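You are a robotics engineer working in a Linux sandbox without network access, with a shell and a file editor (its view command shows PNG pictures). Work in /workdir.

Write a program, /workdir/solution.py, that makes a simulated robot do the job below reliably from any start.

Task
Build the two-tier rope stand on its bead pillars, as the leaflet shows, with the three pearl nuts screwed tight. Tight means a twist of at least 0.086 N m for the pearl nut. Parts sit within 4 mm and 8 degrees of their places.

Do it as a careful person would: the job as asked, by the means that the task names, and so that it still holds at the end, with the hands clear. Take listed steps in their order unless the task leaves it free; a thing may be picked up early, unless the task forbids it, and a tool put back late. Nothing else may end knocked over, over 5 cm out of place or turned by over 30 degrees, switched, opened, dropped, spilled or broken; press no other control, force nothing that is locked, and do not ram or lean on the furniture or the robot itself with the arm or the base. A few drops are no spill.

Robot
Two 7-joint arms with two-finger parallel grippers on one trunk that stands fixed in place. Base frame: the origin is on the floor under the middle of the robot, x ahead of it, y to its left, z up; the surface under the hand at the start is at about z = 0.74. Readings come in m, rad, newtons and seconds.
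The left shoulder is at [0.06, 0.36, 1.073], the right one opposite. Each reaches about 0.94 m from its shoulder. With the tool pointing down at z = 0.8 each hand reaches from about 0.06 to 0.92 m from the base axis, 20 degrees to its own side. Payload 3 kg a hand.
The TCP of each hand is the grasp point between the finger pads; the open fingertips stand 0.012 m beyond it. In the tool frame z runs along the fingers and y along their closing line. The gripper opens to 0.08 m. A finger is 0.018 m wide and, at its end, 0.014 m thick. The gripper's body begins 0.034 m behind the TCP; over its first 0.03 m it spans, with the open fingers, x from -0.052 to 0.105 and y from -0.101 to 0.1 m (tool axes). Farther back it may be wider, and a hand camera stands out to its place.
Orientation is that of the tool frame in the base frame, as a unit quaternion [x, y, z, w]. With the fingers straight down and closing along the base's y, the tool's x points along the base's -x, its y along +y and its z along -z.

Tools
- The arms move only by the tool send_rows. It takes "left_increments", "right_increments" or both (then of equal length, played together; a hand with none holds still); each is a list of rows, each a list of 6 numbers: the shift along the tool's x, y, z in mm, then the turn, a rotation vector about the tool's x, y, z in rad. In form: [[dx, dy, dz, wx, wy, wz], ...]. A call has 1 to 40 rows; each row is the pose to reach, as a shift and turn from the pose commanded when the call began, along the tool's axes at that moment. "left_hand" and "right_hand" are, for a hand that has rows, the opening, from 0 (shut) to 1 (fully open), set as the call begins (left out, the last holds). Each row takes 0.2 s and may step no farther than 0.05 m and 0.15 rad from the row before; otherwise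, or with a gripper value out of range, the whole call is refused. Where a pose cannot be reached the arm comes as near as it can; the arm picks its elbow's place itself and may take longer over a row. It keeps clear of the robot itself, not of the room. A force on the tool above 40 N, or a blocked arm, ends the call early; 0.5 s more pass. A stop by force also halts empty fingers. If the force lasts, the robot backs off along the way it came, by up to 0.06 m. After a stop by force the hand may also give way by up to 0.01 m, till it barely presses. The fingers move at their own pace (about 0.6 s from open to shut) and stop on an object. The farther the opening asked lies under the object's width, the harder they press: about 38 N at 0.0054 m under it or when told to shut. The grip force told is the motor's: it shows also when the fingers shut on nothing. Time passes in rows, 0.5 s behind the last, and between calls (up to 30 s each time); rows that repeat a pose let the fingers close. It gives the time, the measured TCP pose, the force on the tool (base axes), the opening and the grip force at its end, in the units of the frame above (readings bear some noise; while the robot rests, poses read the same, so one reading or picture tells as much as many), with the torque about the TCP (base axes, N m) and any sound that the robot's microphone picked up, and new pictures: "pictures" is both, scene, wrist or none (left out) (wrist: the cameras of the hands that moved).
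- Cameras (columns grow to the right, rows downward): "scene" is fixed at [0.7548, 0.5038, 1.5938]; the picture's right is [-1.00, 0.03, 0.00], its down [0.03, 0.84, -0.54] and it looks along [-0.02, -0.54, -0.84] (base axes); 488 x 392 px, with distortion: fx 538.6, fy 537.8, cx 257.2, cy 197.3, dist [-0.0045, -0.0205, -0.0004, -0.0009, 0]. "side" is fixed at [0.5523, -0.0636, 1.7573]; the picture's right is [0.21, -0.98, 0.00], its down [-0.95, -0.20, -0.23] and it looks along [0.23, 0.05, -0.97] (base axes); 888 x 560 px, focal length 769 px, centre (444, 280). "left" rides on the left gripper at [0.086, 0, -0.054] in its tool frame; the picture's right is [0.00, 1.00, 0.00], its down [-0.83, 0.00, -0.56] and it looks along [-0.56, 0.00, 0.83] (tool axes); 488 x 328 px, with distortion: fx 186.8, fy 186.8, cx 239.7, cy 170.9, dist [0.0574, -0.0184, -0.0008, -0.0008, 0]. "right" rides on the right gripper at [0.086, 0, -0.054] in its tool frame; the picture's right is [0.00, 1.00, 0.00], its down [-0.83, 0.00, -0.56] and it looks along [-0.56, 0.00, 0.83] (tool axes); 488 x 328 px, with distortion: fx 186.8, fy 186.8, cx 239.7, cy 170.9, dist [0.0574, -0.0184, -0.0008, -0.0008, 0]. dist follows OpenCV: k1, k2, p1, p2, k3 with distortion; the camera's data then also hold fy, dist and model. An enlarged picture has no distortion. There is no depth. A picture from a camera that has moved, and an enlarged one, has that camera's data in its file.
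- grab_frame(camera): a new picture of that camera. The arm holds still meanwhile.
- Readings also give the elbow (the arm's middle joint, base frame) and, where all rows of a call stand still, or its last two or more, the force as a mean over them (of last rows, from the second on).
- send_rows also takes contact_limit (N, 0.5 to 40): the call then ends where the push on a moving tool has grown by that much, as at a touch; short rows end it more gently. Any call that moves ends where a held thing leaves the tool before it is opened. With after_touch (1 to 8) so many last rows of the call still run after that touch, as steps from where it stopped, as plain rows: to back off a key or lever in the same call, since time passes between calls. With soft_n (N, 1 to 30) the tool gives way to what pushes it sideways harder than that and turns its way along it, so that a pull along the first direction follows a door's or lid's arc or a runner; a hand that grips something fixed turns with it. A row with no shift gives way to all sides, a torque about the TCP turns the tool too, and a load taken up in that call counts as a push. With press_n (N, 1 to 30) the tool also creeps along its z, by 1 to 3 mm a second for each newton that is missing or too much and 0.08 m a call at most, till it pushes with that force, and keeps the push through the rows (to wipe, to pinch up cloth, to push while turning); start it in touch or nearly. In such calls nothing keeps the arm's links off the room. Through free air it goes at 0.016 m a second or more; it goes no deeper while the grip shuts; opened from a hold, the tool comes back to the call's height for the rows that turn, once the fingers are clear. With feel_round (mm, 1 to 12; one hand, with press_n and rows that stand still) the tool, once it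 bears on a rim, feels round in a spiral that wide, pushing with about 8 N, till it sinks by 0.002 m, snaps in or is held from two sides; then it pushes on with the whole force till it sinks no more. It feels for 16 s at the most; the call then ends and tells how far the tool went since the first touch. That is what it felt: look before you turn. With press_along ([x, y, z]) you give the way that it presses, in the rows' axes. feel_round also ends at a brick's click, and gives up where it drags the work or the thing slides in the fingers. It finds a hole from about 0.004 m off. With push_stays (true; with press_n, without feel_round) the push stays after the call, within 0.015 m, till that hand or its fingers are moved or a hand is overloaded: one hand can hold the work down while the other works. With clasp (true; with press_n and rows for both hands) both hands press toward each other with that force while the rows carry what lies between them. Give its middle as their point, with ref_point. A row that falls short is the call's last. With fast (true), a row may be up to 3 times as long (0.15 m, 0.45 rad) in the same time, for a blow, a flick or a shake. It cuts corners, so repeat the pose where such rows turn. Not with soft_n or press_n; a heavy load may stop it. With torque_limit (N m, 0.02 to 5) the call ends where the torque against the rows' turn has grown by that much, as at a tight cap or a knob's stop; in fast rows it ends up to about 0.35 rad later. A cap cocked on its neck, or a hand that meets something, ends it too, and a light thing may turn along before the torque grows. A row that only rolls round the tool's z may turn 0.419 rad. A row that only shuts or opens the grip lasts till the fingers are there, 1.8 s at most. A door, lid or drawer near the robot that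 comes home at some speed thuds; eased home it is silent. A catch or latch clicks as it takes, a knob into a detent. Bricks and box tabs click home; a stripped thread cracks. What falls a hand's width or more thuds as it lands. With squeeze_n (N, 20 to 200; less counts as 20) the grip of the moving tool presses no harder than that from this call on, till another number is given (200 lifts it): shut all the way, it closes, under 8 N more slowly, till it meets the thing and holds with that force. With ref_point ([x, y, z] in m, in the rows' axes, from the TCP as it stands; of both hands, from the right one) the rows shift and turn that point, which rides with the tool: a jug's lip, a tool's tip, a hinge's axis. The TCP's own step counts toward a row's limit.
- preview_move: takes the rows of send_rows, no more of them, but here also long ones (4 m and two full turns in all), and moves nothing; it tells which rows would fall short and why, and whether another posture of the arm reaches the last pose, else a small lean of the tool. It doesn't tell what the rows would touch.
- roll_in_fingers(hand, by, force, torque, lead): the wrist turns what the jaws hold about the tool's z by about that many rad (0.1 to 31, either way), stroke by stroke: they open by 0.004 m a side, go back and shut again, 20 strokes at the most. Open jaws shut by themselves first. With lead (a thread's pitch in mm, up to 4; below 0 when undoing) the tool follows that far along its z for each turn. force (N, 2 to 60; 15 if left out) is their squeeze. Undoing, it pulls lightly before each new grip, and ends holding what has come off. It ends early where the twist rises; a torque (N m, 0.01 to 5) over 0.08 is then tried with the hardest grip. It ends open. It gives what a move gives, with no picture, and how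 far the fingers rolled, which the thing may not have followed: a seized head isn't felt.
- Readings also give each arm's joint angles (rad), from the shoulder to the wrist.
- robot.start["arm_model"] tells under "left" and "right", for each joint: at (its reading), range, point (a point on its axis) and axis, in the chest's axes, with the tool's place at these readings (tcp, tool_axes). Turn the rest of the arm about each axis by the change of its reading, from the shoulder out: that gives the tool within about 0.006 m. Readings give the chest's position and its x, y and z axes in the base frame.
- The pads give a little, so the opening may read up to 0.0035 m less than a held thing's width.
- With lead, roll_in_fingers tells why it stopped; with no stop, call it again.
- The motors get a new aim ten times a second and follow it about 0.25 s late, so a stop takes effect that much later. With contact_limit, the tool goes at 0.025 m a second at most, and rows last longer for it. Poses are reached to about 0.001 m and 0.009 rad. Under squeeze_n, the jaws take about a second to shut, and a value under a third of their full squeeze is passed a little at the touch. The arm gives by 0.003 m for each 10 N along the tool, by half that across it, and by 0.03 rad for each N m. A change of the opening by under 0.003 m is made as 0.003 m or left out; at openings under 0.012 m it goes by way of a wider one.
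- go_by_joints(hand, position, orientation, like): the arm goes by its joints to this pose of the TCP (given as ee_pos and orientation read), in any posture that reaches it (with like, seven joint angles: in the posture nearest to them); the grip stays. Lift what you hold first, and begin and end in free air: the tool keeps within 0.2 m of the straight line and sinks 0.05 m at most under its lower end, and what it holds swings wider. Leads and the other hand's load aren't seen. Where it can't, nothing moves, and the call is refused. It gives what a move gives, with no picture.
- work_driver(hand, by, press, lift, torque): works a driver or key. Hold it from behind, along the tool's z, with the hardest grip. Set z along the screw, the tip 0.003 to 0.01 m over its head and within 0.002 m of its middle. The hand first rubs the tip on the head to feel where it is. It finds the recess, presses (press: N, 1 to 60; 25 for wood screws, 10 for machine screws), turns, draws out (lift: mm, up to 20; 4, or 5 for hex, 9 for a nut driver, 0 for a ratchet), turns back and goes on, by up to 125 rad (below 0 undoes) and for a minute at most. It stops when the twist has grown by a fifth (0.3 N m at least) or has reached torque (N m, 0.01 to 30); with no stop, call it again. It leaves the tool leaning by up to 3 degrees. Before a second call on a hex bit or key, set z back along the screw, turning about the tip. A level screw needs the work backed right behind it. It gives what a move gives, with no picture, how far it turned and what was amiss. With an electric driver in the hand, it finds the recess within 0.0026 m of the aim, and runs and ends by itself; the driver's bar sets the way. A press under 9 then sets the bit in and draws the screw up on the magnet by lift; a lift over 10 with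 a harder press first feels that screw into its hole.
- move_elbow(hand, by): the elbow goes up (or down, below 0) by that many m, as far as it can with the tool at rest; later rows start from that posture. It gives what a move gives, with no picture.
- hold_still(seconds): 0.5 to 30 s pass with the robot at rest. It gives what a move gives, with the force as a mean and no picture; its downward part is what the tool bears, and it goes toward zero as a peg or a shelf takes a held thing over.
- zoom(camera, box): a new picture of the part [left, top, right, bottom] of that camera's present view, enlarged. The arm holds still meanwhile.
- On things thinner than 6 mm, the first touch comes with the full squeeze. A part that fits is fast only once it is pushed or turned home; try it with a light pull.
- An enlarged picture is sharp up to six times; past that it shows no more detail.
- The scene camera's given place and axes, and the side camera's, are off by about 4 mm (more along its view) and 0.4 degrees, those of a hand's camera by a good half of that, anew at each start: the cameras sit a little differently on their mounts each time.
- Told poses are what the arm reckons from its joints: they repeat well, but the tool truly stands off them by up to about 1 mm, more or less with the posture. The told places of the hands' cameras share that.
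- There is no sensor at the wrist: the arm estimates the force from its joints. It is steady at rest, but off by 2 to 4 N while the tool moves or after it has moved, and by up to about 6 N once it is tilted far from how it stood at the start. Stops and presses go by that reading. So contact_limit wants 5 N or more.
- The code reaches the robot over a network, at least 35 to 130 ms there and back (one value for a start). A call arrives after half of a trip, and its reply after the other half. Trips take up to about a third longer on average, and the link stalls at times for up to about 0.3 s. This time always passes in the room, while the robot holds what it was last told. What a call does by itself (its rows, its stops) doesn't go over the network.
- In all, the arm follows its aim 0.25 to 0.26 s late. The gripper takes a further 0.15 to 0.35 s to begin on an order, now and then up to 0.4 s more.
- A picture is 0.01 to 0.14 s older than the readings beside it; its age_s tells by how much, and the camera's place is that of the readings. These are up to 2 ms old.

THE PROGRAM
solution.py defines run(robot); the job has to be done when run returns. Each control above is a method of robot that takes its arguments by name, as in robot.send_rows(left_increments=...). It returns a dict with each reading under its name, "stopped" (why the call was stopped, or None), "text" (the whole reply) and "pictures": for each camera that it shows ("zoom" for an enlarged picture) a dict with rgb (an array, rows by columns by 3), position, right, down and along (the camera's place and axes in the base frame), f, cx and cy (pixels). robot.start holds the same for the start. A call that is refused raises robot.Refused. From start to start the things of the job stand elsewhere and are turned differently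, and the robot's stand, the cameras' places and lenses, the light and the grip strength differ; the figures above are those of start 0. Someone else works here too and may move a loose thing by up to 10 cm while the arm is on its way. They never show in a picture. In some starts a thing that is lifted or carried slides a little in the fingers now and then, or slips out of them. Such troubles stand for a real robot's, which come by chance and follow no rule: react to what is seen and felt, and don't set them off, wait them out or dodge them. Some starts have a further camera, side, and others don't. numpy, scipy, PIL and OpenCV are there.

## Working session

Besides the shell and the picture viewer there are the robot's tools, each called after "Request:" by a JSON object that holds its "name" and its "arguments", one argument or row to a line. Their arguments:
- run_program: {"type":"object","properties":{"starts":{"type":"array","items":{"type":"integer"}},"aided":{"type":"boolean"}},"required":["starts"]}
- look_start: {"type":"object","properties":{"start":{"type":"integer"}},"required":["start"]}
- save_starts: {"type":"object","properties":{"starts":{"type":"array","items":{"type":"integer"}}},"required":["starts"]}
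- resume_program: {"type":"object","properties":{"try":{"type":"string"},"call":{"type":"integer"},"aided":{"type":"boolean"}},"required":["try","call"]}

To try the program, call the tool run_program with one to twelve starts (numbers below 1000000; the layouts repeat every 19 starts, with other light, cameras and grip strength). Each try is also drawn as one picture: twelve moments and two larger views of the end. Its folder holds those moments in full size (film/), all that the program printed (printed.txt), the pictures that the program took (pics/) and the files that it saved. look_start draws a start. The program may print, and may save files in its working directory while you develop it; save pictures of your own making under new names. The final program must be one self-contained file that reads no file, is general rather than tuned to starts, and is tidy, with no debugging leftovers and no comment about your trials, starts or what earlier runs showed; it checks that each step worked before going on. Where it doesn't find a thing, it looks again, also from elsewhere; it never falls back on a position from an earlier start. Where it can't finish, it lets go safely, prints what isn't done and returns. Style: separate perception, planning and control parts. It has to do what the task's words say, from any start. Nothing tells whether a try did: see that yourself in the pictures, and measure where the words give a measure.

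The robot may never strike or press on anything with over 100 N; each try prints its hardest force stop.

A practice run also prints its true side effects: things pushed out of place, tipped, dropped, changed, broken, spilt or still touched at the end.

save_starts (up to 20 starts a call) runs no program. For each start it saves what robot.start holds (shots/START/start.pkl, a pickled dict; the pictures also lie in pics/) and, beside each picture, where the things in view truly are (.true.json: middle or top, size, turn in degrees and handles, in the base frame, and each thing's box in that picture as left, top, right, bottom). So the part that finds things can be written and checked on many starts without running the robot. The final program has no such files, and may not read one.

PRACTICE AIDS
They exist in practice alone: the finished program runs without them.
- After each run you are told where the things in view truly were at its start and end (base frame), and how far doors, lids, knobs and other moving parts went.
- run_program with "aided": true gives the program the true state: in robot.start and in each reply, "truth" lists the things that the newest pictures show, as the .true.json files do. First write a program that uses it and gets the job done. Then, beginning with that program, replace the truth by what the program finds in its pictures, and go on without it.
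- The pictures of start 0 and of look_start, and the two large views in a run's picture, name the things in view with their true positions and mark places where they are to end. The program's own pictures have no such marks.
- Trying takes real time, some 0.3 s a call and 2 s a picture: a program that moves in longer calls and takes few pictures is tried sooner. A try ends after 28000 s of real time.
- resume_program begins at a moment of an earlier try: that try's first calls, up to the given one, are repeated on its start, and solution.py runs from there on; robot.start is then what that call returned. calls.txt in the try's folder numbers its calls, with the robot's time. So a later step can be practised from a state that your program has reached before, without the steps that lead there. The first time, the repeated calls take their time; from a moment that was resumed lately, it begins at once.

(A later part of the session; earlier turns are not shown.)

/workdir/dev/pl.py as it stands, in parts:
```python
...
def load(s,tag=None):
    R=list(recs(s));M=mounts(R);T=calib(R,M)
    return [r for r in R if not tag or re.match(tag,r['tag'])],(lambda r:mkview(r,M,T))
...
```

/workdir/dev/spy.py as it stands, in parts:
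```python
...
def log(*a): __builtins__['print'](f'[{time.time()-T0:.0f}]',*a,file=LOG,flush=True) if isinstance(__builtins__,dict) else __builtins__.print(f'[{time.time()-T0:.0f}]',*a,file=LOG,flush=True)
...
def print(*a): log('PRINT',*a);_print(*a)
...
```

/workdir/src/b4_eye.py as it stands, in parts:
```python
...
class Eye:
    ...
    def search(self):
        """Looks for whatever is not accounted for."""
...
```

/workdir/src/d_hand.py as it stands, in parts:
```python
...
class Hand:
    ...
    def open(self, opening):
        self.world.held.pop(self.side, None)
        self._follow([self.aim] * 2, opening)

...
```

Request:
{"name": "run_program", "arguments": {
  "starts": [101,102,103,104,105,106,107,108,109,110,111,112],
  "aided": true
}}

```text
start 101: the program ran to its end; ended at 808 s after 602 calls; force stops 0; side effects: none; picture: runs/020_start101/film.png
truly, at the start (base frame, m): large rope tray middle [0.789, -0.059, 0.801], turned -89.0 degrees; small rope tray middle [0.812, -0.274, 0.76], turned -89.0 degrees; pillar bead middle [0.851, 0.102, 0.762], turned -89.0 degrees; pillar bead middle [0.78, 0.171, 0.762], turned -89.0 degrees; pillar bead middle [0.709, 0.24, 0.762], turned -89.0 degrees; pillar pearl middle [0.781, 0.101, 0.762], turned -89.0 degrees; pillar pearl middle [0.71, 0.17, 0.762], turned -89.0 degrees; pillar pearl middle [0.849, 0.242, 0.762], turned -89.0 degrees; pillar bead middle [0.711, 0.1, 0.762], turned -89.0 degrees; pillar bead middle [0.85, 0.172, 0.762], turned -89.0 degrees; pillar bead middle [0.779, 0.241, 0.762], turned -89.0 degrees; pearl nut middle [0.676, -0.211, 0.767], turned -89.0 degrees; pearl nut middle [0.677, -0.286, 0.767], turned -89.0 degrees; pearl nut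 middle [0.678, -0.361, 0.767], turned -89.0 degrees; brown work board middle [0.744, -0.06, 0.744], turned -89.0 degrees
truly, at the end (base frame, m): large rope tray middle [0.782, -0.062, 0.801], turned -87.0 degrees; small rope tray middle [0.783, -0.063, 0.848], turned -87.0 degrees; pillar bead middle [0.762, -0.101, 0.824], turned -96.0 degrees; pillar bead middle [0.761, -0.102, 0.772], turned -86.0 degrees; pillar bead middle [0.826, -0.059, 0.772], turned -87.0 degrees; pillar pearl middle [0.758, -0.025, 0.798], turned -72.0 degrees; pillar pearl middle [0.826, -0.06, 0.798], turned -94.0 degrees; pillar pearl middle [0.762, -0.102, 0.798], turned -86.0 degrees; pillar bead middle [0.826, -0.059, 0.824], turned -87.0 degrees; pillar bead middle [0.758, -0.026, 0.824], turned -86.0 degrees; pillar bead middle [0.757, -0.026, 0.772], turned -86.0 degrees; pearl nut middle [0.762, -0.102, 0.861], turned -111.0 degrees; pearl nut middle [0.758, -0.026, 0.861], turned -114.0 degrees; pearl nut middle [0.826, -0.06, 0.861], turned -110.0 degrees; brown work board middle [0.744, -0.06, 0.744], turned -89.0 degrees
Setback: the pearl bead slipped out of the fingers.
Setback: the pearl bead is not where it was.
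The stand is built and its nuts are tight.

start 102: the program ran to its end; ended at 741 s after 583 calls; force stops 0; side effects: none; picture: runs/020_start102/film.png
truly, at the start (base frame, m): large rope tray middle [0.8, -0.05, 0.801], turned -90.0 degrees; small rope tray middle [0.82, -0.265, 0.76], turned -90.0 degrees; pillar bead middle [0.865, 0.11, 0.762], turned -90.0 degrees; pillar bead middle [0.795, 0.18, 0.762], turned -90.0 degrees; pillar bead middle [0.725, 0.25, 0.762], turned -90.0 degrees; pillar pearl middle [0.795, 0.11, 0.762], turned -90.0 degrees; pillar pearl middle [0.725, 0.18, 0.762], turned -90.0 degrees; pillar pearl middle [0.865, 0.25, 0.762], turned -90.0 degrees; pillar bead middle [0.725, 0.11, 0.762], turned -90.0 degrees; pillar bead middle [0.865, 0.18, 0.762], turned -90.0 degrees; pillar bead middle [0.795, 0.25, 0.762], turned -90.0 degrees; pearl nut middle [0.685, -0.2, 0.767], turned -90.0 degrees; pearl nut middle [0.685, -0.275, 0.767], turned -90.0 degrees; pearl nut middle [0.685, -0.35, 0.767], turned -90.0 degrees; brown work board middle [0.755, -0.05, 0.744], turned -90.0 degrees
truly, at the end (base frame, m): large rope tray middle [0.797, -0.054, 0.801], turned -92.0 degrees; small rope tray middle [0.797, -0.054, 0.848], turned -93.0 degrees; pillar bead middle [0.774, -0.092, 0.824], turned -84.0 degrees; pillar bead middle [0.842, -0.057, 0.824], turned -93.0 degrees; pillar bead middle [0.841, -0.055, 0.772], turned -95.0 degrees; pillar pearl middle [0.777, -0.014, 0.798], turned -89.0 degrees; pillar pearl middle [0.842, -0.056, 0.798], turned -102.0 degrees; pillar pearl middle [0.774, -0.092, 0.798], turned -92.0 degrees; pillar bead middle [0.774, -0.091, 0.772], turned -94.0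 degrees; pillar bead middle [0.777, -0.015, 0.824], turned -93.0 degrees; pillar bead middle [0.777, -0.015, 0.772], turned -93.0 degrees; pearl nut middle [0.774, -0.091, 0.861], turned -116.0 degrees; pearl nut middle [0.777, -0.015, 0.861], turned -117.0 degrees; pearl nut middle [0.841, -0.056, 0.861], turned -115.0 degrees; brown work board middle [0.755, -0.05, 0.744], turned -90.0 degrees
Setback: the blue bead is not where it was.
The stand is built and its nuts are tight.

start 103: the program ran to its end; ended at 719 s after 575 calls; force stops 0; side effects: none; picture: runs/020_start103/film.png
truly, at the start (base frame, m): large rope tray middle [0.8, -0.05, 0.801], turned -90.0 degrees; small rope tray middle [0.82, -0.265, 0.76], turned -90.0 degrees; pillar bead middle [0.865, 0.11, 0.762], turned -90.0 degrees; pillar bead middle [0.795, 0.18, 0.762], turned -90.0 degrees; pillar bead middle [0.725, 0.25, 0.762], turned -90.0 degrees; pillar pearl middle [0.795, 0.11, 0.762], turned -90.0 degrees; pillar pearl middle [0.725, 0.18, 0.762], turned -90.0 degrees; pillar pearl middle [0.865, 0.25, 0.762], turned -90.0 degrees; pillar bead middle [0.725, 0.11, 0.762], turned -90.0 degrees; pillar bead middle [0.865, 0.18, 0.762], turned -90.0 degrees; pillar bead middle [0.795, 0.25, 0.762], turned -90.0 degrees; pearl nut middle [0.685, -0.2, 0.767], turned -90.0 degrees; pearl nut middle [0.685, -0.275, 0.767], turned -90.0 degrees; pearl nut middle [0.685, -0.35, 0.767], turned -90.0 degrees; brown work board middle [0.755, -0.05, 0.744], turned -90.0 degrees
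truly, at the end (base frame, m): large rope tray middle [0.797, -0.055, 0.801], turned -95.0 degrees; small rope tray middle [0.798, -0.056, 0.848], turned -95.0 degrees; pillar bead middle [0.772, -0.091, 0.824], turned -86.0 degrees; pillar bead middle [0.841, -0.06, 0.824], turned -95.0 degrees; pillar bead middle [0.841, -0.06, 0.772], turned -93.0 degrees; pillar pearl middle [0.778, -0.016, 0.798], turned -104.0 degrees; pillar pearl middle [0.841, -0.058, 0.798], turned -95.0 degrees; pillar pearl middle [0.773, -0.092, 0.798], turned -95.0 degrees; pillar bead middle [0.772, -0.092, 0.772], turned -95.0 degrees; pillar bead middle [0.779, -0.015, 0.824], turned -94.0 degrees; pillar bead middle [0.778, -0.016, 0.772], turned -95.0 degrees; pearl nut middle [0.772, -0.092, 0.861], turned -120.0 degrees; pearl nut middle [0.778, -0.016, 0.861], turned -120.0 degrees; pearl nut middle [0.841, -0.059, 0.861], turned -119.0 degrees; brown work board middle [0.755, -0.05, 0.744], turned -90.0 degrees
The stand is built and its nuts are tight.

start 104: the program ran to its end; ended at 745 s after 594 calls; force stops 0; side effects: none; picture: runs/020_start104/film.png
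truly, at the start (base frame, m): large rope tray middle [0.795, -0.053, 0.801], turned -89.0 degrees; small rope tray middle [0.819, -0.267, 0.76], turned -89.0 degrees; pillar bead middle [0.857, 0.108, 0.762], turned -89.0 degrees; pillar bead middle [0.786, 0.177, 0.762], turned -89.0 degrees; pillar bead middle [0.715, 0.246, 0.762], turned -89.0 degrees; pillar pearl middle [0.787, 0.107, 0.762], turned -89.0 degrees; pillar pearl middle [0.716, 0.176, 0.762], turned -89.0 degrees; pillar pearl middle [0.855, 0.248, 0.762], turned -89.0 degrees; pillar bead middle [0.717, 0.106, 0.762], turned -89.0 degrees; pillar bead middle [0.856, 0.178, 0.762], turned -89.0 degrees; pillar bead middle [0.785, 0.247, 0.762], turned -89.0 degrees; pearl nut middle [0.683, -0.205, 0.767], turned -89.0 degrees; pearl nut middle [0.684, -0.28, 0.767], turned -89.0 degrees; pearl nut middle [0.686, -0.355, 0.767], turned -89.0 degrees; brown work board middle [0.75, -0.054, 0.744], turned -89.0 degrees
truly, at the end (base frame, m): large rope tray middle [0.793, -0.057, 0.801], turned -93.0 degrees; small rope tray middle [0.792, -0.057, 0.848], turned -93.0 degrees; pillar bead middle [0.769, -0.094, 0.824], turned -93.0 degrees; pillar bead middle [0.837, -0.059, 0.824], turned -93.0 degrees; pillar bead middle [0.836, -0.059, 0.772], turned -111.0 degrees; pillar pearl middle [0.773, -0.018, 0.798], turned -95.0 degrees; pillar pearl middle [0.837, -0.06, 0.798], turned -98.0 degrees; pillar pearl middle [0.769, -0.095, 0.798], turned -93.0 degrees; pillar bead middle [0.769, -0.094, 0.772], turned -93.0 degrees; pillar bead middle [0.772, -0.018, 0.824], turned -92.0 degrees; pillar bead middle [0.773, -0.018, 0.772], turned -93.0 degrees; pearl nut middle [0.769, -0.094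, 0.861], turned -116.0 degrees; pearl nut middle [0.773, -0.018, 0.861], turned -115.0 degrees; pearl nut middle [0.837, -0.059, 0.861], turned -114.0 degrees; brown work board middle [0.75, -0.054, 0.744], turned -89.0 degrees
Setback: the blue bead is not where it was.
The stand is built and its nuts are tight.

start 105: the program ran to its end; ended at 716 s after 572 calls; force stops 0; side effects: none; picture: runs/020_start105/film.png
truly, at the start (base frame, m): large rope tray middle [0.798, -0.055, 0.801], turned -90.0 degrees; small rope tray middle [0.818, -0.27, 0.76], turned -90.0 degrees; pillar bead middle [0.863, 0.105, 0.762], turned -90.0 degrees; pillar bead middle [0.793, 0.175, 0.762], turned -90.0 degrees; pillar bead middle [0.723, 0.245, 0.762], turned -90.0 degrees; pillar pearl middle [0.793, 0.105, 0.762], turned -90.0 degrees; pillar pearl middle [0.723, 0.175, 0.762], turned -90.0 degrees; pillar pearl middle [0.863, 0.245, 0.762], turned -90.0 degrees; pillar bead middle [0.723, 0.105, 0.762], turned -90.0 degrees; pillar bead middle [0.863, 0.175, 0.762], turned -90.0 degrees; pillar bead middle [0.793, 0.245, 0.762], turned -90.0 degrees; pearl nut middle [0.683, -0.205, 0.767], turned -90.0 degrees; pearl nut middle [0.682, -0.28, 0.767], turned -90.0 degrees; pearl nut middle [0.682, -0.355, 0.767], turned -90.0 degrees; brown work board middle [0.753, -0.055, 0.744], turned -90.0 degrees
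truly, at the end (base frame, m): large rope tray middle [0.796, -0.061, 0.801], turned -91.0 degrees; small rope tray middle [0.796, -0.061, 0.848], turned -91.0 degrees; pillar bead middle [0.773, -0.099, 0.824], turned -82.0 degrees; pillar bead middle [0.84, -0.063, 0.824], turned -91.0 degrees; pillar bead middle [0.84, -0.062, 0.772], turned -91.0 degrees; pillar pearl middle [0.775, -0.023, 0.798], turned -92.0 degrees; pillar pearl middle [0.839, -0.062, 0.798], turned -94.0 degrees; pillar pearl middle [0.773, -0.099, 0.798], turned -106.0 degrees; pillar bead middle [0.773, -0.1, 0.772], turned -91.0 degrees; pillar bead middle [0.775, -0.023, 0.824], turned -95.0 degrees; pillar bead middle [0.774, -0.023, 0.772], turned -92.0 degrees; pearl nut middle [0.773, -0.099, 0.861], turned -117.0 degrees; pearl nut middle [0.774, -0.023, 0.861], turned -117.0 degrees; pearl nut middle [0.84, -0.062, 0.861], turned -115.0 degrees; brown work board middle [0.753, -0.055, 0.744], turned -90.0 degrees
The stand is built and its nuts are tight.

start 106: the program ran to its end; ended at 738 s after 573 calls; force stops 0; side effects: none; picture: runs/020_start106/film.png
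truly, at the start (base frame, m): large rope tray middle [0.8, -0.05, 0.801], turned -90.0 degrees; small rope tray middle [0.82, -0.265, 0.76], turned -90.0 degrees; pillar bead middle [0.865, 0.11, 0.762], turned -90.0 degrees; pillar bead middle [0.795, 0.18, 0.762], turned -90.0 degrees; pillar bead middle [0.725, 0.25, 0.762], turned -90.0 degrees; pillar pearl middle [0.795, 0.11, 0.762], turned -90.0 degrees; pillar pearl middle [0.725, 0.18, 0.762], turned -90.0 degrees; pillar pearl middle [0.865, 0.25, 0.762], turned -90.0 degrees; pillar bead middle [0.725, 0.11, 0.762], turned -90.0 degrees; pillar bead middle [0.865, 0.18, 0.762], turned -90.0 degrees; pillar bead middle [0.795, 0.25, 0.762], turned -90.0 degrees; pearl nut middle [0.685, -0.2, 0.767], turned -90.0 degrees; pearl nut middle [0.685, -0.275, 0.767], turned -90.0 degrees; pearl nut middle [0.685, -0.35, 0.767], turned -90.0 degrees
truly, at the end (base frame, m): large rope tray middle [0.797, -0.056, 0.801], turned -91.0 degrees; small rope tray middle [0.797, -0.055, 0.848], turned -92.0 degrees; pillar bead middle [0.774, -0.094, 0.824], turned -82.0 degrees; pillar bead middle [0.841, -0.057, 0.824], turned -92.0 degrees; pillar bead middle [0.841, -0.058, 0.772], turned -89.0 degrees; pillar pearl middle [0.776, -0.017, 0.798], turned -93.0 degrees; pillar pearl middle [0.841, -0.057, 0.798], turned -92.0 degrees; pillar pearl middle [0.774, -0.094, 0.798], turned -92.0 degrees; pillar bead middle [0.774, -0.093, 0.772], turned -92.0 degrees; pillar bead middle [0.776, -0.017, 0.824], turned -93.0 degrees; pillar bead middle [0.775, -0.018, 0.772], turned -92.0 degrees; pearl nut middle [0.774, -0.094, 0.861], turned -118.0 degrees; pearl nut middle [0.776, -0.018, 0.861], turned -118.0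 degrees; pearl nut middle [0.841, -0.057, 0.861], turned -115.0 degrees; brown work board middle [0.755, -0.05, 0.744], turned -90.0 degrees
The stand is built and its nuts are tight.

start 107: the program ran to its end; ended at 817 s after 612 calls; force stops 0; side effects: none; picture: runs/020_start107/film.png
truly, at the start (base frame, m): large rope tray middle [0.785, -0.05, 0.801], turned -90.0 degrees; small rope tray middle [0.805, -0.265, 0.76], turned -90.0 degrees; pillar bead middle [0.85, 0.11, 0.762], turned -90.0 degrees; pillar bead middle [0.78, 0.18, 0.762], turned -90.0 degrees; pillar bead middle [0.71, 0.25, 0.762], turned -90.0 degrees; pillar pearl middle [0.78, 0.11, 0.762], turned -90.0 degrees; pillar pearl middle [0.71, 0.18, 0.762], turned -90.0 degrees; pillar pearl middle [0.85, 0.25, 0.762], turned -90.0 degrees; pillar bead middle [0.71, 0.11, 0.762], turned -90.0 degrees; pillar bead middle [0.85, 0.18, 0.762], turned -90.0 degrees; pillar bead middle [0.78, 0.25, 0.762], turned -90.0 degrees; pearl nut middle [0.67, -0.2, 0.767], turned -90.0 degrees; pearl nut middle [0.67, -0.275, 0.767], turned -90.0 degrees; pearl nut middle [0.67, -0.35, 0.767], turned -90.0 degrees; brown work board middle [0.74, -0.05, 0.744], turned -90.0 degrees
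truly, at the end (base frame, m): large rope tray middle [0.779, -0.053, 0.801], turned -84.0 degrees; small rope tray middle [0.779, -0.053, 0.848], turned -84.0 degrees; pillar bead middle [0.761, -0.093, 0.824], turned -90.0 degrees; pillar bead middle [0.822, -0.048, 0.824], turned -84.0 degrees; pillar bead middle [0.822, -0.049, 0.772], turned -83.0 degrees; pillar pearl middle [0.753, -0.018, 0.798], turned -83.0 degrees; pillar pearl middle [0.823, -0.048, 0.798], turned -85.0 degrees; pillar pearl middle [0.761, -0.093, 0.798], turned -83.0 degrees; pillar bead middle [0.761, -0.093, 0.772], turned -83.0 degrees; pillar bead middle [0.753, -0.017, 0.824], turned -83.0 degrees; pillar bead middle [0.754, -0.018, 0.772], turned -83.0 degrees; pearl nut middle [0.823, -0.049, 0.861], turned -99.0 degrees; pearl nut middle [0.753, -0.018, 0.861], turned -112.0 degrees; pearl nut middle [0.761, -0.094, 0.861], turned -115.0 degrees; brown work board middle [0.74, -0.05, 0.744], turned -90.0 degrees
Setback: the nut slipped out of the fingers.
The stand is built and its nuts are tight.

start 108: the program ran to its end; ended at 215 s after 168 calls; force stops 0; side effects: none; picture: runs/020_start108/film.png
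truly, at the start (base frame, m): large rope tray middle [0.8, -0.05, 0.801], turned -90.0 degrees; small rope tray middle [0.82, -0.265, 0.76], turned -90.0 degrees; pillar bead middle [0.865, 0.11, 0.762], turned -90.0 degrees; pillar bead middle [0.795, 0.18, 0.762], turned -90.0 degrees; pillar bead middle [0.725, 0.25, 0.762], turned -90.0 degrees; pillar pearl middle [0.795, 0.11, 0.762], turned -90.0 degrees; pillar pearl middle [0.725, 0.18, 0.762], turned -90.0 degrees; pillar pearl middle [0.865, 0.25, 0.762], turned -90.0 degrees; pillar bead middle [0.725, 0.11, 0.762], turned -90.0 degrees; pillar bead middle [0.865, 0.18, 0.762], turned -90.0 degrees; pillar bead middle [0.795, 0.25, 0.762], turned -90.0 degrees; pearl nut middle [0.685, -0.2, 0.767], turned -90.0 degrees; pearl nut middle [0.685, -0.275, 0.767], turned -90.0 degrees; pearl nut middle [0.685, -0.35, 0.767], turned -90.0 degrees; brown work board middle [0.755, -0.05, 0.744], turned -90.0 degrees
truly, at the end (base frame, m): large rope tray middle [0.696, -0.026, 0.801], turned -90.0 degrees; small rope tray middle [0.82, -0.265, 0.76], turned -90.0 degrees; pillar bead middle [0.865, 0.11, 0.762], turned -90.0 degrees; pillar bead middle [0.795, 0.18, 0.762], turned -90.0 degrees; pillar bead middle [0.739, -0.026, 0.772], turned -89.0 degrees; pillar pearl middle [0.673, 0.012, 0.798], turned -94.0 degrees; pillar pearl middle [0.74, -0.027, 0.798], turned -88.0 degrees; pillar pearl middle [0.725, 0.017, 0.772], turned -78.0 degrees; pillar bead middle [0.673, -0.064, 0.772], turned -80.0 degrees; pillar bead middle [0.865, 0.18, 0.762], turned -90.0 degrees; pillar bead middle [0.673, 0.012, 0.772], turned -90.0 degrees; pearl nut middle [0.685, -0.2, 0.767], turned -90.0 degrees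; pearl nut middle [0.685, -0.275, 0.767], turned -90.0 degrees; pearl nut middle [0.685, -0.35, 0.767], turned -90.0 degrees; brown work board middle [0.755, -0.05, 0.744], turned -90.0 degrees
Setback: the pearl bead slipped out of the fingers.
Setback: the pearl bead cannot be taken hold of.
Setback: the pearl bead cannot be taken hold of.
Setback: the pearl bead cannot be taken hold of.
Setback: the pearl bead cannot be taken hold of.
Setback: the pearl bead cannot be taken hold of.
Setback: the pearl bead cannot be taken hold of.
Setback: the pearl bead cannot be taken hold of.
Setback: the pearl bead cannot be taken hold of.
Not done: 4 bead(s) not threaded, 1 small tray not put on, 3 nut(s) not screwed tight.

start 109: the program ran to its end; ended at 742 s after 573 calls; force stops 0; side effects: none; picture: runs/020_start109/film.png
truly, at the start (base frame, m): large rope tray middle [0.788, -0.051, 0.801], turned -90.0 degrees; small rope tray middle [0.807, -0.266, 0.76], turned -90.0 degrees; pillar bead middle [0.854, 0.109, 0.762], turned -90.0 degrees; pillar bead middle [0.785, 0.179, 0.762], turned -90.0 degrees; pillar bead middle [0.715, 0.249, 0.762], turned -90.0 degrees; pillar pearl middle [0.784, 0.109, 0.762], turned -90.0 degrees; pillar pearl middle [0.715, 0.179, 0.762], turned -90.0 degrees; pillar pearl middle [0.855, 0.249, 0.762], turned -90.0 degrees; pillar bead middle [0.714, 0.109, 0.762], turned -90.0 degrees; pillar bead middle [0.855, 0.179, 0.762], turned -90.0 degrees; pillar bead middle [0.785, 0.249, 0.762], turned -90.0 degrees; pearl nut middle [0.672, -0.2, 0.767], turned -90.0 degrees; pearl nut middle [0.672, -0.275, 0.767], turned -90.0 degrees; pearl nut middle [0.671, -0.35, 0.767], turned -90.0 degrees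; brown work board middle [0.743, -0.051, 0.744], turned -90.0 degrees
truly, at the end (base frame, m): large rope tray middle [0.785, -0.055, 0.801], turned -94.0 degrees; small rope tray middle [0.785, -0.055, 0.848], turned -94.0 degrees; pillar bead middle [0.76, -0.091, 0.824], turned -93.0 degrees; pillar bead middle [0.828, -0.058, 0.824], turned -93.0 degrees; pillar bead middle [0.828, -0.057, 0.772], turned -93.0 degrees; pillar pearl middle [0.764, -0.016, 0.798], turned -94.0 degrees; pillar pearl middle [0.828, -0.057, 0.798], turned -93.0 degrees; pillar pearl middle [0.76, -0.092, 0.798], turned -91.0 degrees; pillar bead middle [0.765, -0.016, 0.772], turned -94.0 degrees; pillar bead middle [0.765, -0.015, 0.824], turned -93.0 degrees; pillar bead middle [0.761, -0.091, 0.772], turned -97.0 degrees; pearl nut middle [0.76, -0.091, 0.861], turned -120.0 degrees; pearl nut middle [0.765, -0.015, 0.861], turned -120.0 degrees; pearl nut middle [0.829, -0.058, 0.861], turned -115.0 degrees; brown work board middle [0.743, -0.051, 0.744], turned -90.0 degrees
The stand is built and its nuts are tight.

start 110: the program ran to its end; ended at 756 s after 576 calls; force stops 0; side effects: none; picture: runs/020_start110/film.png
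truly, at the start (base frame, m): large rope tray middle [0.8, -0.05, 0.801], turned -90.0 degrees; small rope tray middle [0.82, -0.265, 0.76], turned -90.0 degrees; pillar bead middle [0.865, 0.11, 0.762], turned -90.0 degrees; pillar bead middle [0.795, 0.18, 0.762], turned -90.0 degrees; pillar bead middle [0.725, 0.25, 0.762], turned -90.0 degrees; pillar pearl middle [0.795, 0.11, 0.762], turned -90.0 degrees; pillar pearl middle [0.725, 0.18, 0.762], turned -90.0 degrees; pillar pearl middle [0.865, 0.25, 0.762], turned -90.0 degrees; pillar bead middle [0.725, 0.11, 0.762], turned -90.0 degrees; pillar bead middle [0.865, 0.18, 0.762], turned -90.0 degrees; pillar bead middle [0.795, 0.25, 0.762], turned -90.0 degrees; pearl nut middle [0.685, -0.2, 0.767], turned -90.0 degrees; pearl nut middle [0.685, -0.275, 0.767], turned -90.0 degrees; pearl nut middle [0.685, -0.35, 0.767], turned -90.0 degrees; brown work board middle [0.755, -0.05, 0.744], turned -90.0 degrees
truly, at the end (base frame, m): large rope tray middle [0.798, -0.056, 0.801], turned -95.0 degrees; small rope tray middle [0.798, -0.056, 0.848], turned -95.0 degrees; pillar bead middle [0.773, -0.092, 0.824], turned -90.0 degrees; pillar bead middle [0.841, -0.059, 0.824], turned -95.0 degrees; pillar bead middle [0.842, -0.059, 0.772], turned -94.0 degrees; pillar pearl middle [0.779, -0.016, 0.798], turned -98.0 degrees; pillar pearl middle [0.841, -0.059, 0.798], turned -101.0 degrees; pillar pearl middle [0.773, -0.092, 0.798], turned -94.0 degrees; pillar bead middle [0.779, -0.016, 0.772], turned -98.0 degrees; pillar bead middle [0.779, -0.015, 0.824], turned -88.0 degrees; pillar bead middle [0.773, -0.092, 0.772], turned -94.0 degrees; pearl nut middle [0.773, -0.092, 0.861], turned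 -122.0 degrees; pearl nut middle [0.779, -0.016, 0.861], turned -109.0 degrees; pearl nut middle [0.842, -0.059, 0.861], turned -107.0 degrees; brown work board middle [0.755, -0.05, 0.744], turned -90.0 degrees
The stand is built and its nuts are tight.

start 111: the program ran to its end; ended at 804 s after 599 calls; force stops 0; side effects: none; picture: runs/020_start111/film.png
truly, at the start (base frame, m): large rope tray middle [0.8, -0.063, 0.801], turned -91.0 degrees; small rope tray middle [0.818, -0.278, 0.76], turned -91.0 degrees; pillar bead middle [0.867, 0.096, 0.762], turned -91.0 degrees; pillar bead middle [0.798, 0.167, 0.762], turned -91.0 degrees; pillar bead middle [0.728, 0.238, 0.762], turned -91.0 degrees; pillar pearl middle [0.797, 0.097, 0.762], turned -91.0 degrees; pillar pearl middle [0.728, 0.168, 0.762], turned -91.0 degrees; pillar pearl middle [0.868, 0.236, 0.762], turned -91.0 degrees; pillar bead middle [0.727, 0.098, 0.762], turned -91.0 degrees; pillar bead middle [0.868, 0.166, 0.762], turned -91.0 degrees; pillar bead middle [0.798, 0.237, 0.762], turned -91.0 degrees; pearl nut middle [0.684, -0.212, 0.767], turned -91.0 degrees; pearl nut middle [0.683, -0.287, 0.767], turned -91.0 degrees; pearl nut middle [0.682, -0.362, 0.767], turned -91.0 degrees; brown work board middle [0.755, -0.062, 0.744], turned -91.0 degrees
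truly, at the end (base frame, m): large rope tray middle [0.798, -0.067, 0.801], turned -93.0 degrees; small rope tray middle [0.798, -0.066, 0.848], turned -94.0 degrees; pillar bead middle [0.773, -0.103, 0.824], turned -84.0 degrees; pillar bead middle [0.842, -0.069, 0.824], turned -94.0 degrees; pillar bead middle [0.842, -0.07, 0.772], turned -92.0 degrees; pillar pearl middle [0.778, -0.028, 0.798], turned -94.0 degrees; pillar pearl middle [0.842, -0.07, 0.798], turned -92.0 degrees; pillar pearl middle [0.774, -0.104, 0.798], turned -91.0 degrees; pillar bead middle [0.778, -0.027, 0.772], turned -94.0 degrees; pillar bead middle [0.778, -0.027, 0.824], turned -94.0 degrees; pillar bead middle [0.774, -0.103, 0.772], turned -93.0 degrees; pearl nut middle [0.774, -0.103, 0.861], turned -119.0 degrees; pearl nut middle [0.778, -0.027, 0.861], turned -146.0 degrees; pearl nut middle [0.842, -0.069, 0.861], turned -118.0 degrees; brown work board middle [0.755, -0.062, 0.744], turned -91.0 degrees
The stand is built and its nuts are tight.

start 112: the program ran to its end; ended at 727 s after 574 calls; force stops 0; side effects: none; picture: runs/020_start112/film.png
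truly, at the start (base frame, m): large rope tray middle [0.789, -0.055, 0.801], turned -90.0 degrees; small rope tray middle [0.808, -0.27, 0.76], turned -90.0 degrees; pillar bead middle [0.855, 0.105, 0.762], turned -90.0 degrees; pillar bead middle [0.785, 0.175, 0.762], turned -90.0 degrees; pillar bead middle [0.716, 0.246, 0.762], turned -90.0 degrees; pillar pearl middle [0.785, 0.105, 0.762], turned -90.0 degrees; pillar pearl middle [0.715, 0.176, 0.762], turned -90.0 degrees; pillar pearl middle [0.856, 0.245, 0.762], turned -90.0 degrees; pillar bead middle [0.715, 0.106, 0.762], turned -90.0 degrees; pillar bead middle [0.855, 0.175, 0.762], turned -90.0 degrees; pillar bead middle [0.786, 0.245, 0.762], turned -90.0 degrees; pearl nut middle [0.673, -0.204, 0.767], turned -90.0 degrees; pearl nut middle [0.673, -0.279, 0.767], turned -90.0 degrees; pearl nut middle [0.672, -0.354, 0.767], turned -90.0 degrees; brown work board middle [0.744, -0.055, 0.744], turned -90.0 degrees
truly, at the end (base frame, m): large rope tray middle [0.788, -0.062, 0.801], turned -93.0 degrees; small rope tray middle [0.787, -0.062, 0.848], turned -93.0 degrees; pillar bead middle [0.763, -0.098, 0.824], turned -93.0 degrees; pillar bead middle [0.832, -0.063, 0.824], turned -92.0 degrees; pillar bead middle [0.831, -0.063, 0.772], turned -92.0 degrees; pillar pearl middle [0.767, -0.023, 0.798], turned -134.0 degrees; pillar pearl middle [0.831, -0.063, 0.798], turned -85.0 degrees; pillar pearl middle [0.764, -0.099, 0.798], turned -90.0 degrees; pillar bead middle [0.768, -0.022, 0.772], turned -93.0 degrees; pillar bead middle [0.768, -0.022, 0.824], turned -91.0 degrees; pillar bead middle [0.764, -0.098, 0.772], turned -92.0 degrees; pearl nut middle [0.764, -0.099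, 0.861], turned -119.0 degrees; pearl nut middle [0.768, -0.023, 0.861], turned -119.0 degrees; pearl nut middle [0.832, -0.064, 0.861], turned -118.0 degrees; brown work board middle [0.744, -0.054, 0.744], turned -90.0 degrees
The stand is built and its nuts are tight.
```

```bash
cd /workdir; cat > dev/nips.py <<'E'
import sys,re,glob
for d in sorted(sum([glob.glob(a) for a in sys.argv[1:]],[])):
    L=open(d+'/log.txt').read().split('\n');print(d)
    cur=None
    for l in L:
        if 'nip_up' in l: 
            if cur: print('  ',cur)
            cur=l.split('nip_up')[1]+': ';z0=None
        elif cur and 'press_n' in l:
            z=float(re.search(r'\[[-\d.]+, [-\d.]+, ([-\d.]+)\]',l).group(1));tz=re.search(r'tz (\S+)',l).group(1);g=re.search(r'w \S+ (\S+)',l).group(1)
            cur+=f"{'' if z0 is None else round((z0-z)*1000,1)}({tz}) ";z0=z;gg=g
        elif cur and '>' in l: print('  ',cur,'grip',gg);cur=None
E
python dev/nips.py 'runs/020_*'; for s in 101 102 103 104 105 106 107 108 109 110 111 112; do tail -1 runs/020_start$s/log.txt | cut -c1-60; done
```

```text
runs/020_start101
    right 0: (-0.07) 0.1(0.14) -0.1(-0.12) 0.2(-0.16) 0.4(0.0) 0.3(0.2) 0.9(0.31)  grip 22.9
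    right 1: (-0.14) 0.1(-0.08) 0.2(-0.23) 0.4(-0.16) 0.1(-0.13) 0.0(0.23) 1.8(0.11)  grip 23.4
    right 2: (-0.13) 0.2(-0.12) 0.3(-0.11) 0.0(-0.1) 0.2(-0.09) 0.3(0.15) 1.7(0.19)  grip 22.9
runs/020_start102
    right 0: (-0.14) 0.2(-0.1) 0.3(-0.14) 0.1(-0.2) 0.3(0.01) 0.4(0.06) 1.3(0.17)  grip 23.2
    right 1: (-0.05) 0.2(-0.15) 0.1(-0.09) 0.2(-0.1) 0.3(-0.18) 0.5(0.0) 1.7(0.05)  grip 23.5
    right 2: (-0.01) 0.2(-0.11) 0.1(-0.15) 0.2(-0.16) -0.1(-0.14) 0.5(0.05) 1.7(0.11)  grip 22.6
runs/020_start103
    right 0: (0.06) 0.2(0.0) 0.3(-0.08) 0.2(0.09) -0.1(0.18) 0.9(0.3) 1.2(0.48)  grip 23.6
    right 1: (0.01) 0.2(0.14) 0.2(0.2) -0.1(-0.03) 0.2(0.18) 0.7(0.49) 1.4(0.26)  grip 24.1
    right 2: (-0.04) 0.1(0.1) 0.0(0.16) 0.1(0.09) 0.2(-0.02) 0.2(0.37) 1.3(0.09)  grip 23.8
runs/020_start104
    right 0: (0.03) 0.2(-0.03) 0.1(0.02) 0.2(0.01) 0.1(0.0) 0.7(0.24) 0.6(0.29) 
    right 0: (0.04) 1.1(0.31)  grip 26.3
    right 1: (0.07) 0.1(0.03) 0.3(0.06) 0.1(-0.06) 0.1(0.03) 0.3(0.31) 1.0(0.27)  grip 25.7
    right 2: (-0.05) 0.1(0.03) 0.2(0.04) -0.2(0.03) 0.2(0.05) 0.2(0.14) 1.2(0.36)  grip 26.6
runs/020_start105
    right 0: (0.13) 0.2(0.12) 0.1(0.19) 0.3(0.0) 0.0(0.09) 0.6(0.4) 1.2(0.44)  grip 24.9
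    right 1: (0.21) 0.2(0.3) 0.1(0.25) 0.2(0.14) 0.1(0.22) 0.3(0.51) 1.9(0.45)  grip 25.3
    right 2: (0.18) 0.1(0.06) 0.3(0.16) 0.0(0.13) 0.1(0.08) 0.5(0.44) 1.5(0.31)  grip 25.1
runs/020_start106
    right 0: (0.11) 0.2(-0.04) 0.1(0.07) 0.2(0.03) 0.2(0.1) 0.7(0.14) 1.4(0.36)  grip 25.1
    right 1: (0.12) 0.2(0.07) 0.2(-0.06) 0.1(0.08) 0.2(0.1) 0.5(0.3) 1.9(0.19)  grip 25.5
    right 2: (0.05) 0.3(0.04) 0.2(0.0) 0.0(0.03) 0.3(-0.03) 0.5(0.19) 1.3(0.36)  grip 24.9
runs/020_start107
    right 0: (-0.02) 0.1(-0.18) 0.2(-0.05) 0.2(0.02) 0.2(-0.01) 0.4(0.39) 1.1(0.14)  grip 26.0
    right 1: (-0.12) 0.1(-0.1) 0.2(-0.02) 0.5(0.06) 0.1(0.08) 0.2(0.24) 1.8(0.15)  grip 25.7
    right 2: (-0.02) 0.1(-0.09) 0.2(0.03) 0.1(0.07) 0.5(0.0) 0.2(0.4) 1.4(0.3)  grip 25.7
runs/020_start108
runs/020_start109
    right 0: (0.11) 0.1(0.23) 0.2(0.12) 0.1(0.06) 0.2(-0.04) 0.4(0.28) 1.9(0.43)  grip 26.9
    right 1: (-0.06) 0.2(0.07) 0.0(0.14) 0.2(-0.04) 0.2(0.13) 0.3(0.48) 1.8(0.3)  grip 26.5
    right 2: (0.08) 0.1(0.22) 0.2(0.04) 0.3(0.23) 0.2(0.39) 0.2(0.36) 1.4(0.29)  grip 26.8
runs/020_start110
    right 0: (-0.09) 0.2(-0.13) 0.2(0.02) 0.2(-0.08) 0.2(0.04) 0.9(0.02)  grip 19.7
    right 1: (-0.12) 0.2(-0.01) 0.3(0.01) 0.2(-0.11) 0.2(0.01) 0.7(0.04) 3.1(0.01)  grip 20.7
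    right 2: (-0.18) 0.1(-0.03) 0.2(0.0) 0.3(-0.05) 0.5(0.0) 0.4(0.02) 1.3(0.35)  grip 20.8
runs/020_start111
    right 0: (-0.01) 0.2(-0.06) 0.2(-0.08) 0.0(0.06) 0.1(-0.12) 0.4(0.1) 0.7(0.19) 
    right 0: (-0.17) 1.1(0.25)  grip 22.5
    right 1: (-0.15) 0.2(-0.15) 0.0(-0.17) 0.2(0.0) 0.1(-0.2) 0.3(-0.02) 0.8(0.14) 
    right 1: (0.17) 1.4(0.1)  grip 22.3
    right 2: (-0.16) 0.0(0.05) 0.2(-0.08) 0.0(0.0) 0.1(0.06) 0.2(0.04) 1.2(0.31)  grip 22.3
runs/020_start112
    right 0: (-0.15) 0.2(0.07) -0.1(0.01) 0.2(0.07) 0.4(0.12) 0.4(0.34) 1.0(0.26)  grip 27.5
    right 1: (0.16) 0.1(0.1) 0.4(-0.06) 0.2(0.05) 0.0(0.08) 0.2(0.44) 1.9(0.27)  grip 26.9
    right 2: (0.1) 0.1(0.16) 0.2(-0.07) 0.2(0.06) 0.4(0.09) 0.0(0.26) 1.6(0.26)  grip 26.9
[1869] PRINT The stand is built and its nuts are tight.
[1776] PRINT The stand is built and its nuts are tight.
[1769] PRINT The stand is built and its nuts are tight.
[1804] PRINT The stand is built and its nuts are tight.
[1739] PRINT The stand is built and its nuts are tight.
[1779] PRINT The stand is built and its nuts are tight.
[1939] PRINT The stand is built and its nuts are tight.
[329] PRINT Not done: 4 bead(s) not threaded, 1 small tray n
[1797] PRINT The stand is built and its nuts are tight.
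[1836] PRINT The stand is built and its nuts are tight.
[1943] PRINT The stand is built and its nuts are tight.
[1772] PRINT The stand is built and its nuts are tight.
```

```bash
cd /workdir; tail -42 runs/020_start108/log.txt | cut -c1-230 | head -30
```

```text
[275] PRINT Setback: the pearl bead slipped out of the fingers.
[275] > 160 get_clear
[276]    161 182.0 l [0.6976, -0.0245, 0.8756] w 0.0296 0.0 f [0.2, 1.6, -0.1] tz 0.01 q [0.6, 0.7, -0.0, 1.5, -0.1, 0.7, 0.5] {'left_hand': 0.369} 
[278]    162 183.8 l [0.6973, -0.0244, 0.9349] w 0.0296 0.1 f [-0.6, 1.2, 0.0] tz -0.09 q [0.6, 0.6, 0.0, 1.5, -0.1, 0.8, 0.5] {} 
[278] > 162 survey
[281]     ~ 165 fit_part pearl [ 0.6753 -0.0636  0.7983] tilt 0 share 0.11 ERR [-64.7 -36.6   0.3] tilt 0/0
[282]     ~ 166 recognise [0.7416 0.0196 0.7643] pearl [0.7279 0.0179 0.768 ] tilt 0 ERR [ 2.9  0.9 -4. ] tilt 0/0
[282] > 166 fit_part 2
[285] PRINT Setback: the pearl bead cannot be taken hold of.
[285] > 166 get_clear
[285] > 166 survey
[285] > 166 fit_part 2
[289] PRINT Setback: the pearl bead cannot be taken hold of.
[289] > 166 get_clear
[289] > 166 survey
[289] > 166 fit_part 2
[292] PRINT Setback: the pearl bead cannot be taken hold of.
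[292] > 166 get_clear
[292] > 166 survey
[292] > 166 fit_part 2
[296] PRINT Setback: the pearl bead cannot be taken hold of.
[296] > 166 get_clear
[296] > 166 survey
[296] > 166 fit_part 2
[299] PRINT Setback: the pearl bead cannot be taken hold of.
[299] > 166 get_clear
[299] > 166 survey
[299] > 166 fit_part 2
[302] PRINT Setback: the pearl bead cannot be taken hold of.
[302] > 166 get_clear
```

```bash
cd /workdir; grep -il "crack\|thud\|click" runs/020_*/log.txt; grep -h "sound\|crack\|thud" runs/020_*/log.txt | cut -c1-330 | head -5; cat > dev/nutyaw.py <<'E'
import sys,pickle,numpy as np,re
def recs(d):
    f=open(d+'/rec.pkl','rb')
    while True:
        try: yield pickle.load(f)
        except EOFError: return
if __name__=='__main__':
  for d in sys.argv[1:]:
    print(d);hist={}
    for r in recs(d):
        T=r['truth'] or []
        st=[t for t in T if t['name']=='small rope tray' and t['centre'][2]>0.84]
        if not st: continue
        for t in T:
            if t['name']=='pearl nut' and t['centre'][2]>0.85:
                v=np.array(t['centre'][:2])-st[0]['centre'][:2];rod=int(round(np.arctan2(v[1],v[0])/(2*np.pi/3)))%3
                e=(round(t['centre'][2]*1000),int((t['yaw']-st[0]['yaw']+180)%360-180))
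                h=hist.setdefault(rod,[])
                if not h or abs(h[-1][1]-e[1])>1 or h[-1][0]!=e[0]: h.append(e)
    for k in sorted(hist): print('  ',k,' '.join(f'{z}:{y}' for z,y in hist[k]))
E
python dev/nutyaw.py runs/020_start1{10,11,07,04,01}; ls dev old runs | tr '\n' ' ' | cut -c1-1500
```

```text
runs/020_start101/log.txt
runs/020_start108/log.txt
[218]    122 139.5 l [0.7138, 0.1306, 0.8887] w 0.0174 0.3 f [1.1, -1.3, 0.1] tz -0.11 q [0.3, 0.6, 0.1, 1.6, -0.1, 0.9, 0.0] {} heard: thud|stopped in row 7 (left hand): the held thing left the tool; the commanded pose is now the measured one
[275]    160 180.6 l [0.6976, -0.0245, 0.8754] w 0.0175 0.1 f [0.3, 2.5, -0.9] tz -0.03 q [0.6, 0.7, -0.0, 1.5, -0.1, 0.7, 0.5] {} heard: thud|stopped in row 12 (left hand): the held thing left the tool; the commanded pose is now the measured one
runs/020_start110
   0 890:0 867:-29 866:56 865:141 864:-134 863:-50 863:35 862:119 861:-156 861:-12
   1 888:-2 867:-31 866:55 865:139 864:-135 863:-50 863:34 862:119 861:-156 861:-21 861:-14
   2 890:0 867:-29 866:56 865:142 864:-132 863:-48 863:37 862:122 861:-154 861:-26
runs/020_start111
   0 890:0 867:-28 866:56 865:141 864:-134 863:-50 863:35 862:120 861:-155 861:-24
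   1 888:0 867:-29 866:56 865:141 864:-134 864:-49 863:36 862:121 861:-155 861:-49 861:-51
   2 889:0 867:-29 866:55 865:140 864:-135 863:-50 863:36 862:121 861:-154 861:-25
runs/020_start107
   0 890:10 867:-19 866:67 865:151 864:-124 863:-38 863:46 862:130 861:-146 861:-15
   1 888:-1 867:-29 866:56 865:141 864:-135 863:-50 863:34 862:119 861:-156 861:-28
   2 889:-4 867:-32 866:53 865:137 864:-138 863:-53 863:31 862:116 861:-159 861:-30
runs/020_start104
   0 889:-1 867:-30 866:55 865:139 864:-135 863:-51 863:33 862:118 861:-158 861:-21
   1 888:-1 867:-30 866:54 865:139 864:-136 863:-51 863:33 862:118 861:-157 861:-22
   2 888:-3 867:-31 866:53 865:139 864:-135 863:-50 863:36 862:121 861:-153 861:-24
runs/020_start101
   0 890:0 867:-29 866:56 865:141 864:-134 863:-49 863:36 862:121 861:-155 861:-24
   1 887:-1 867:-30 866:55 865:140 864:-135 863:-49 863:35 862:120 861:-154 861:-27
   2 889:0 867:-27 866:59 865:144 864:-131 863:-47 863:38 862:123 861:-152 861:-25
dev: cal1.py cal2.py cal3.py cal4.py collect.py data.py e1.py e10.py e2.py e3.py e4.py e5.py e6.py e7.py e8.py e9.py lib0.py m1.py mont.py nips.py nutyaw.py pl.py spy.py t1.py t2.py t3.py t4.py t5.py t6.py t7.py t8.py t9.py tile.py  old: a_head.py c_plan.py d_hand.py  runs: 002_start4 003_start8 004_start8 005_start8 006_start8 007_start8 008_start8 009_start8 010_start8 011_start8 012_start8 013_start8 014_start9 015_start9 016_start0 016_start1 016_start2 016_start3 016_start5 016_start6 017_start10 017_start11 017_start12 017_start13 017_start14 017_start15 017_start16 017_start17 017_start18 017_start20 017_start4 017_start7 018_start0 019_start0 020_start101 020_start102 020_start103 020_start104 020_start105 020_start106 020_start107 020_start108 020_start109 020_start110 020_start111 020_start112 
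```

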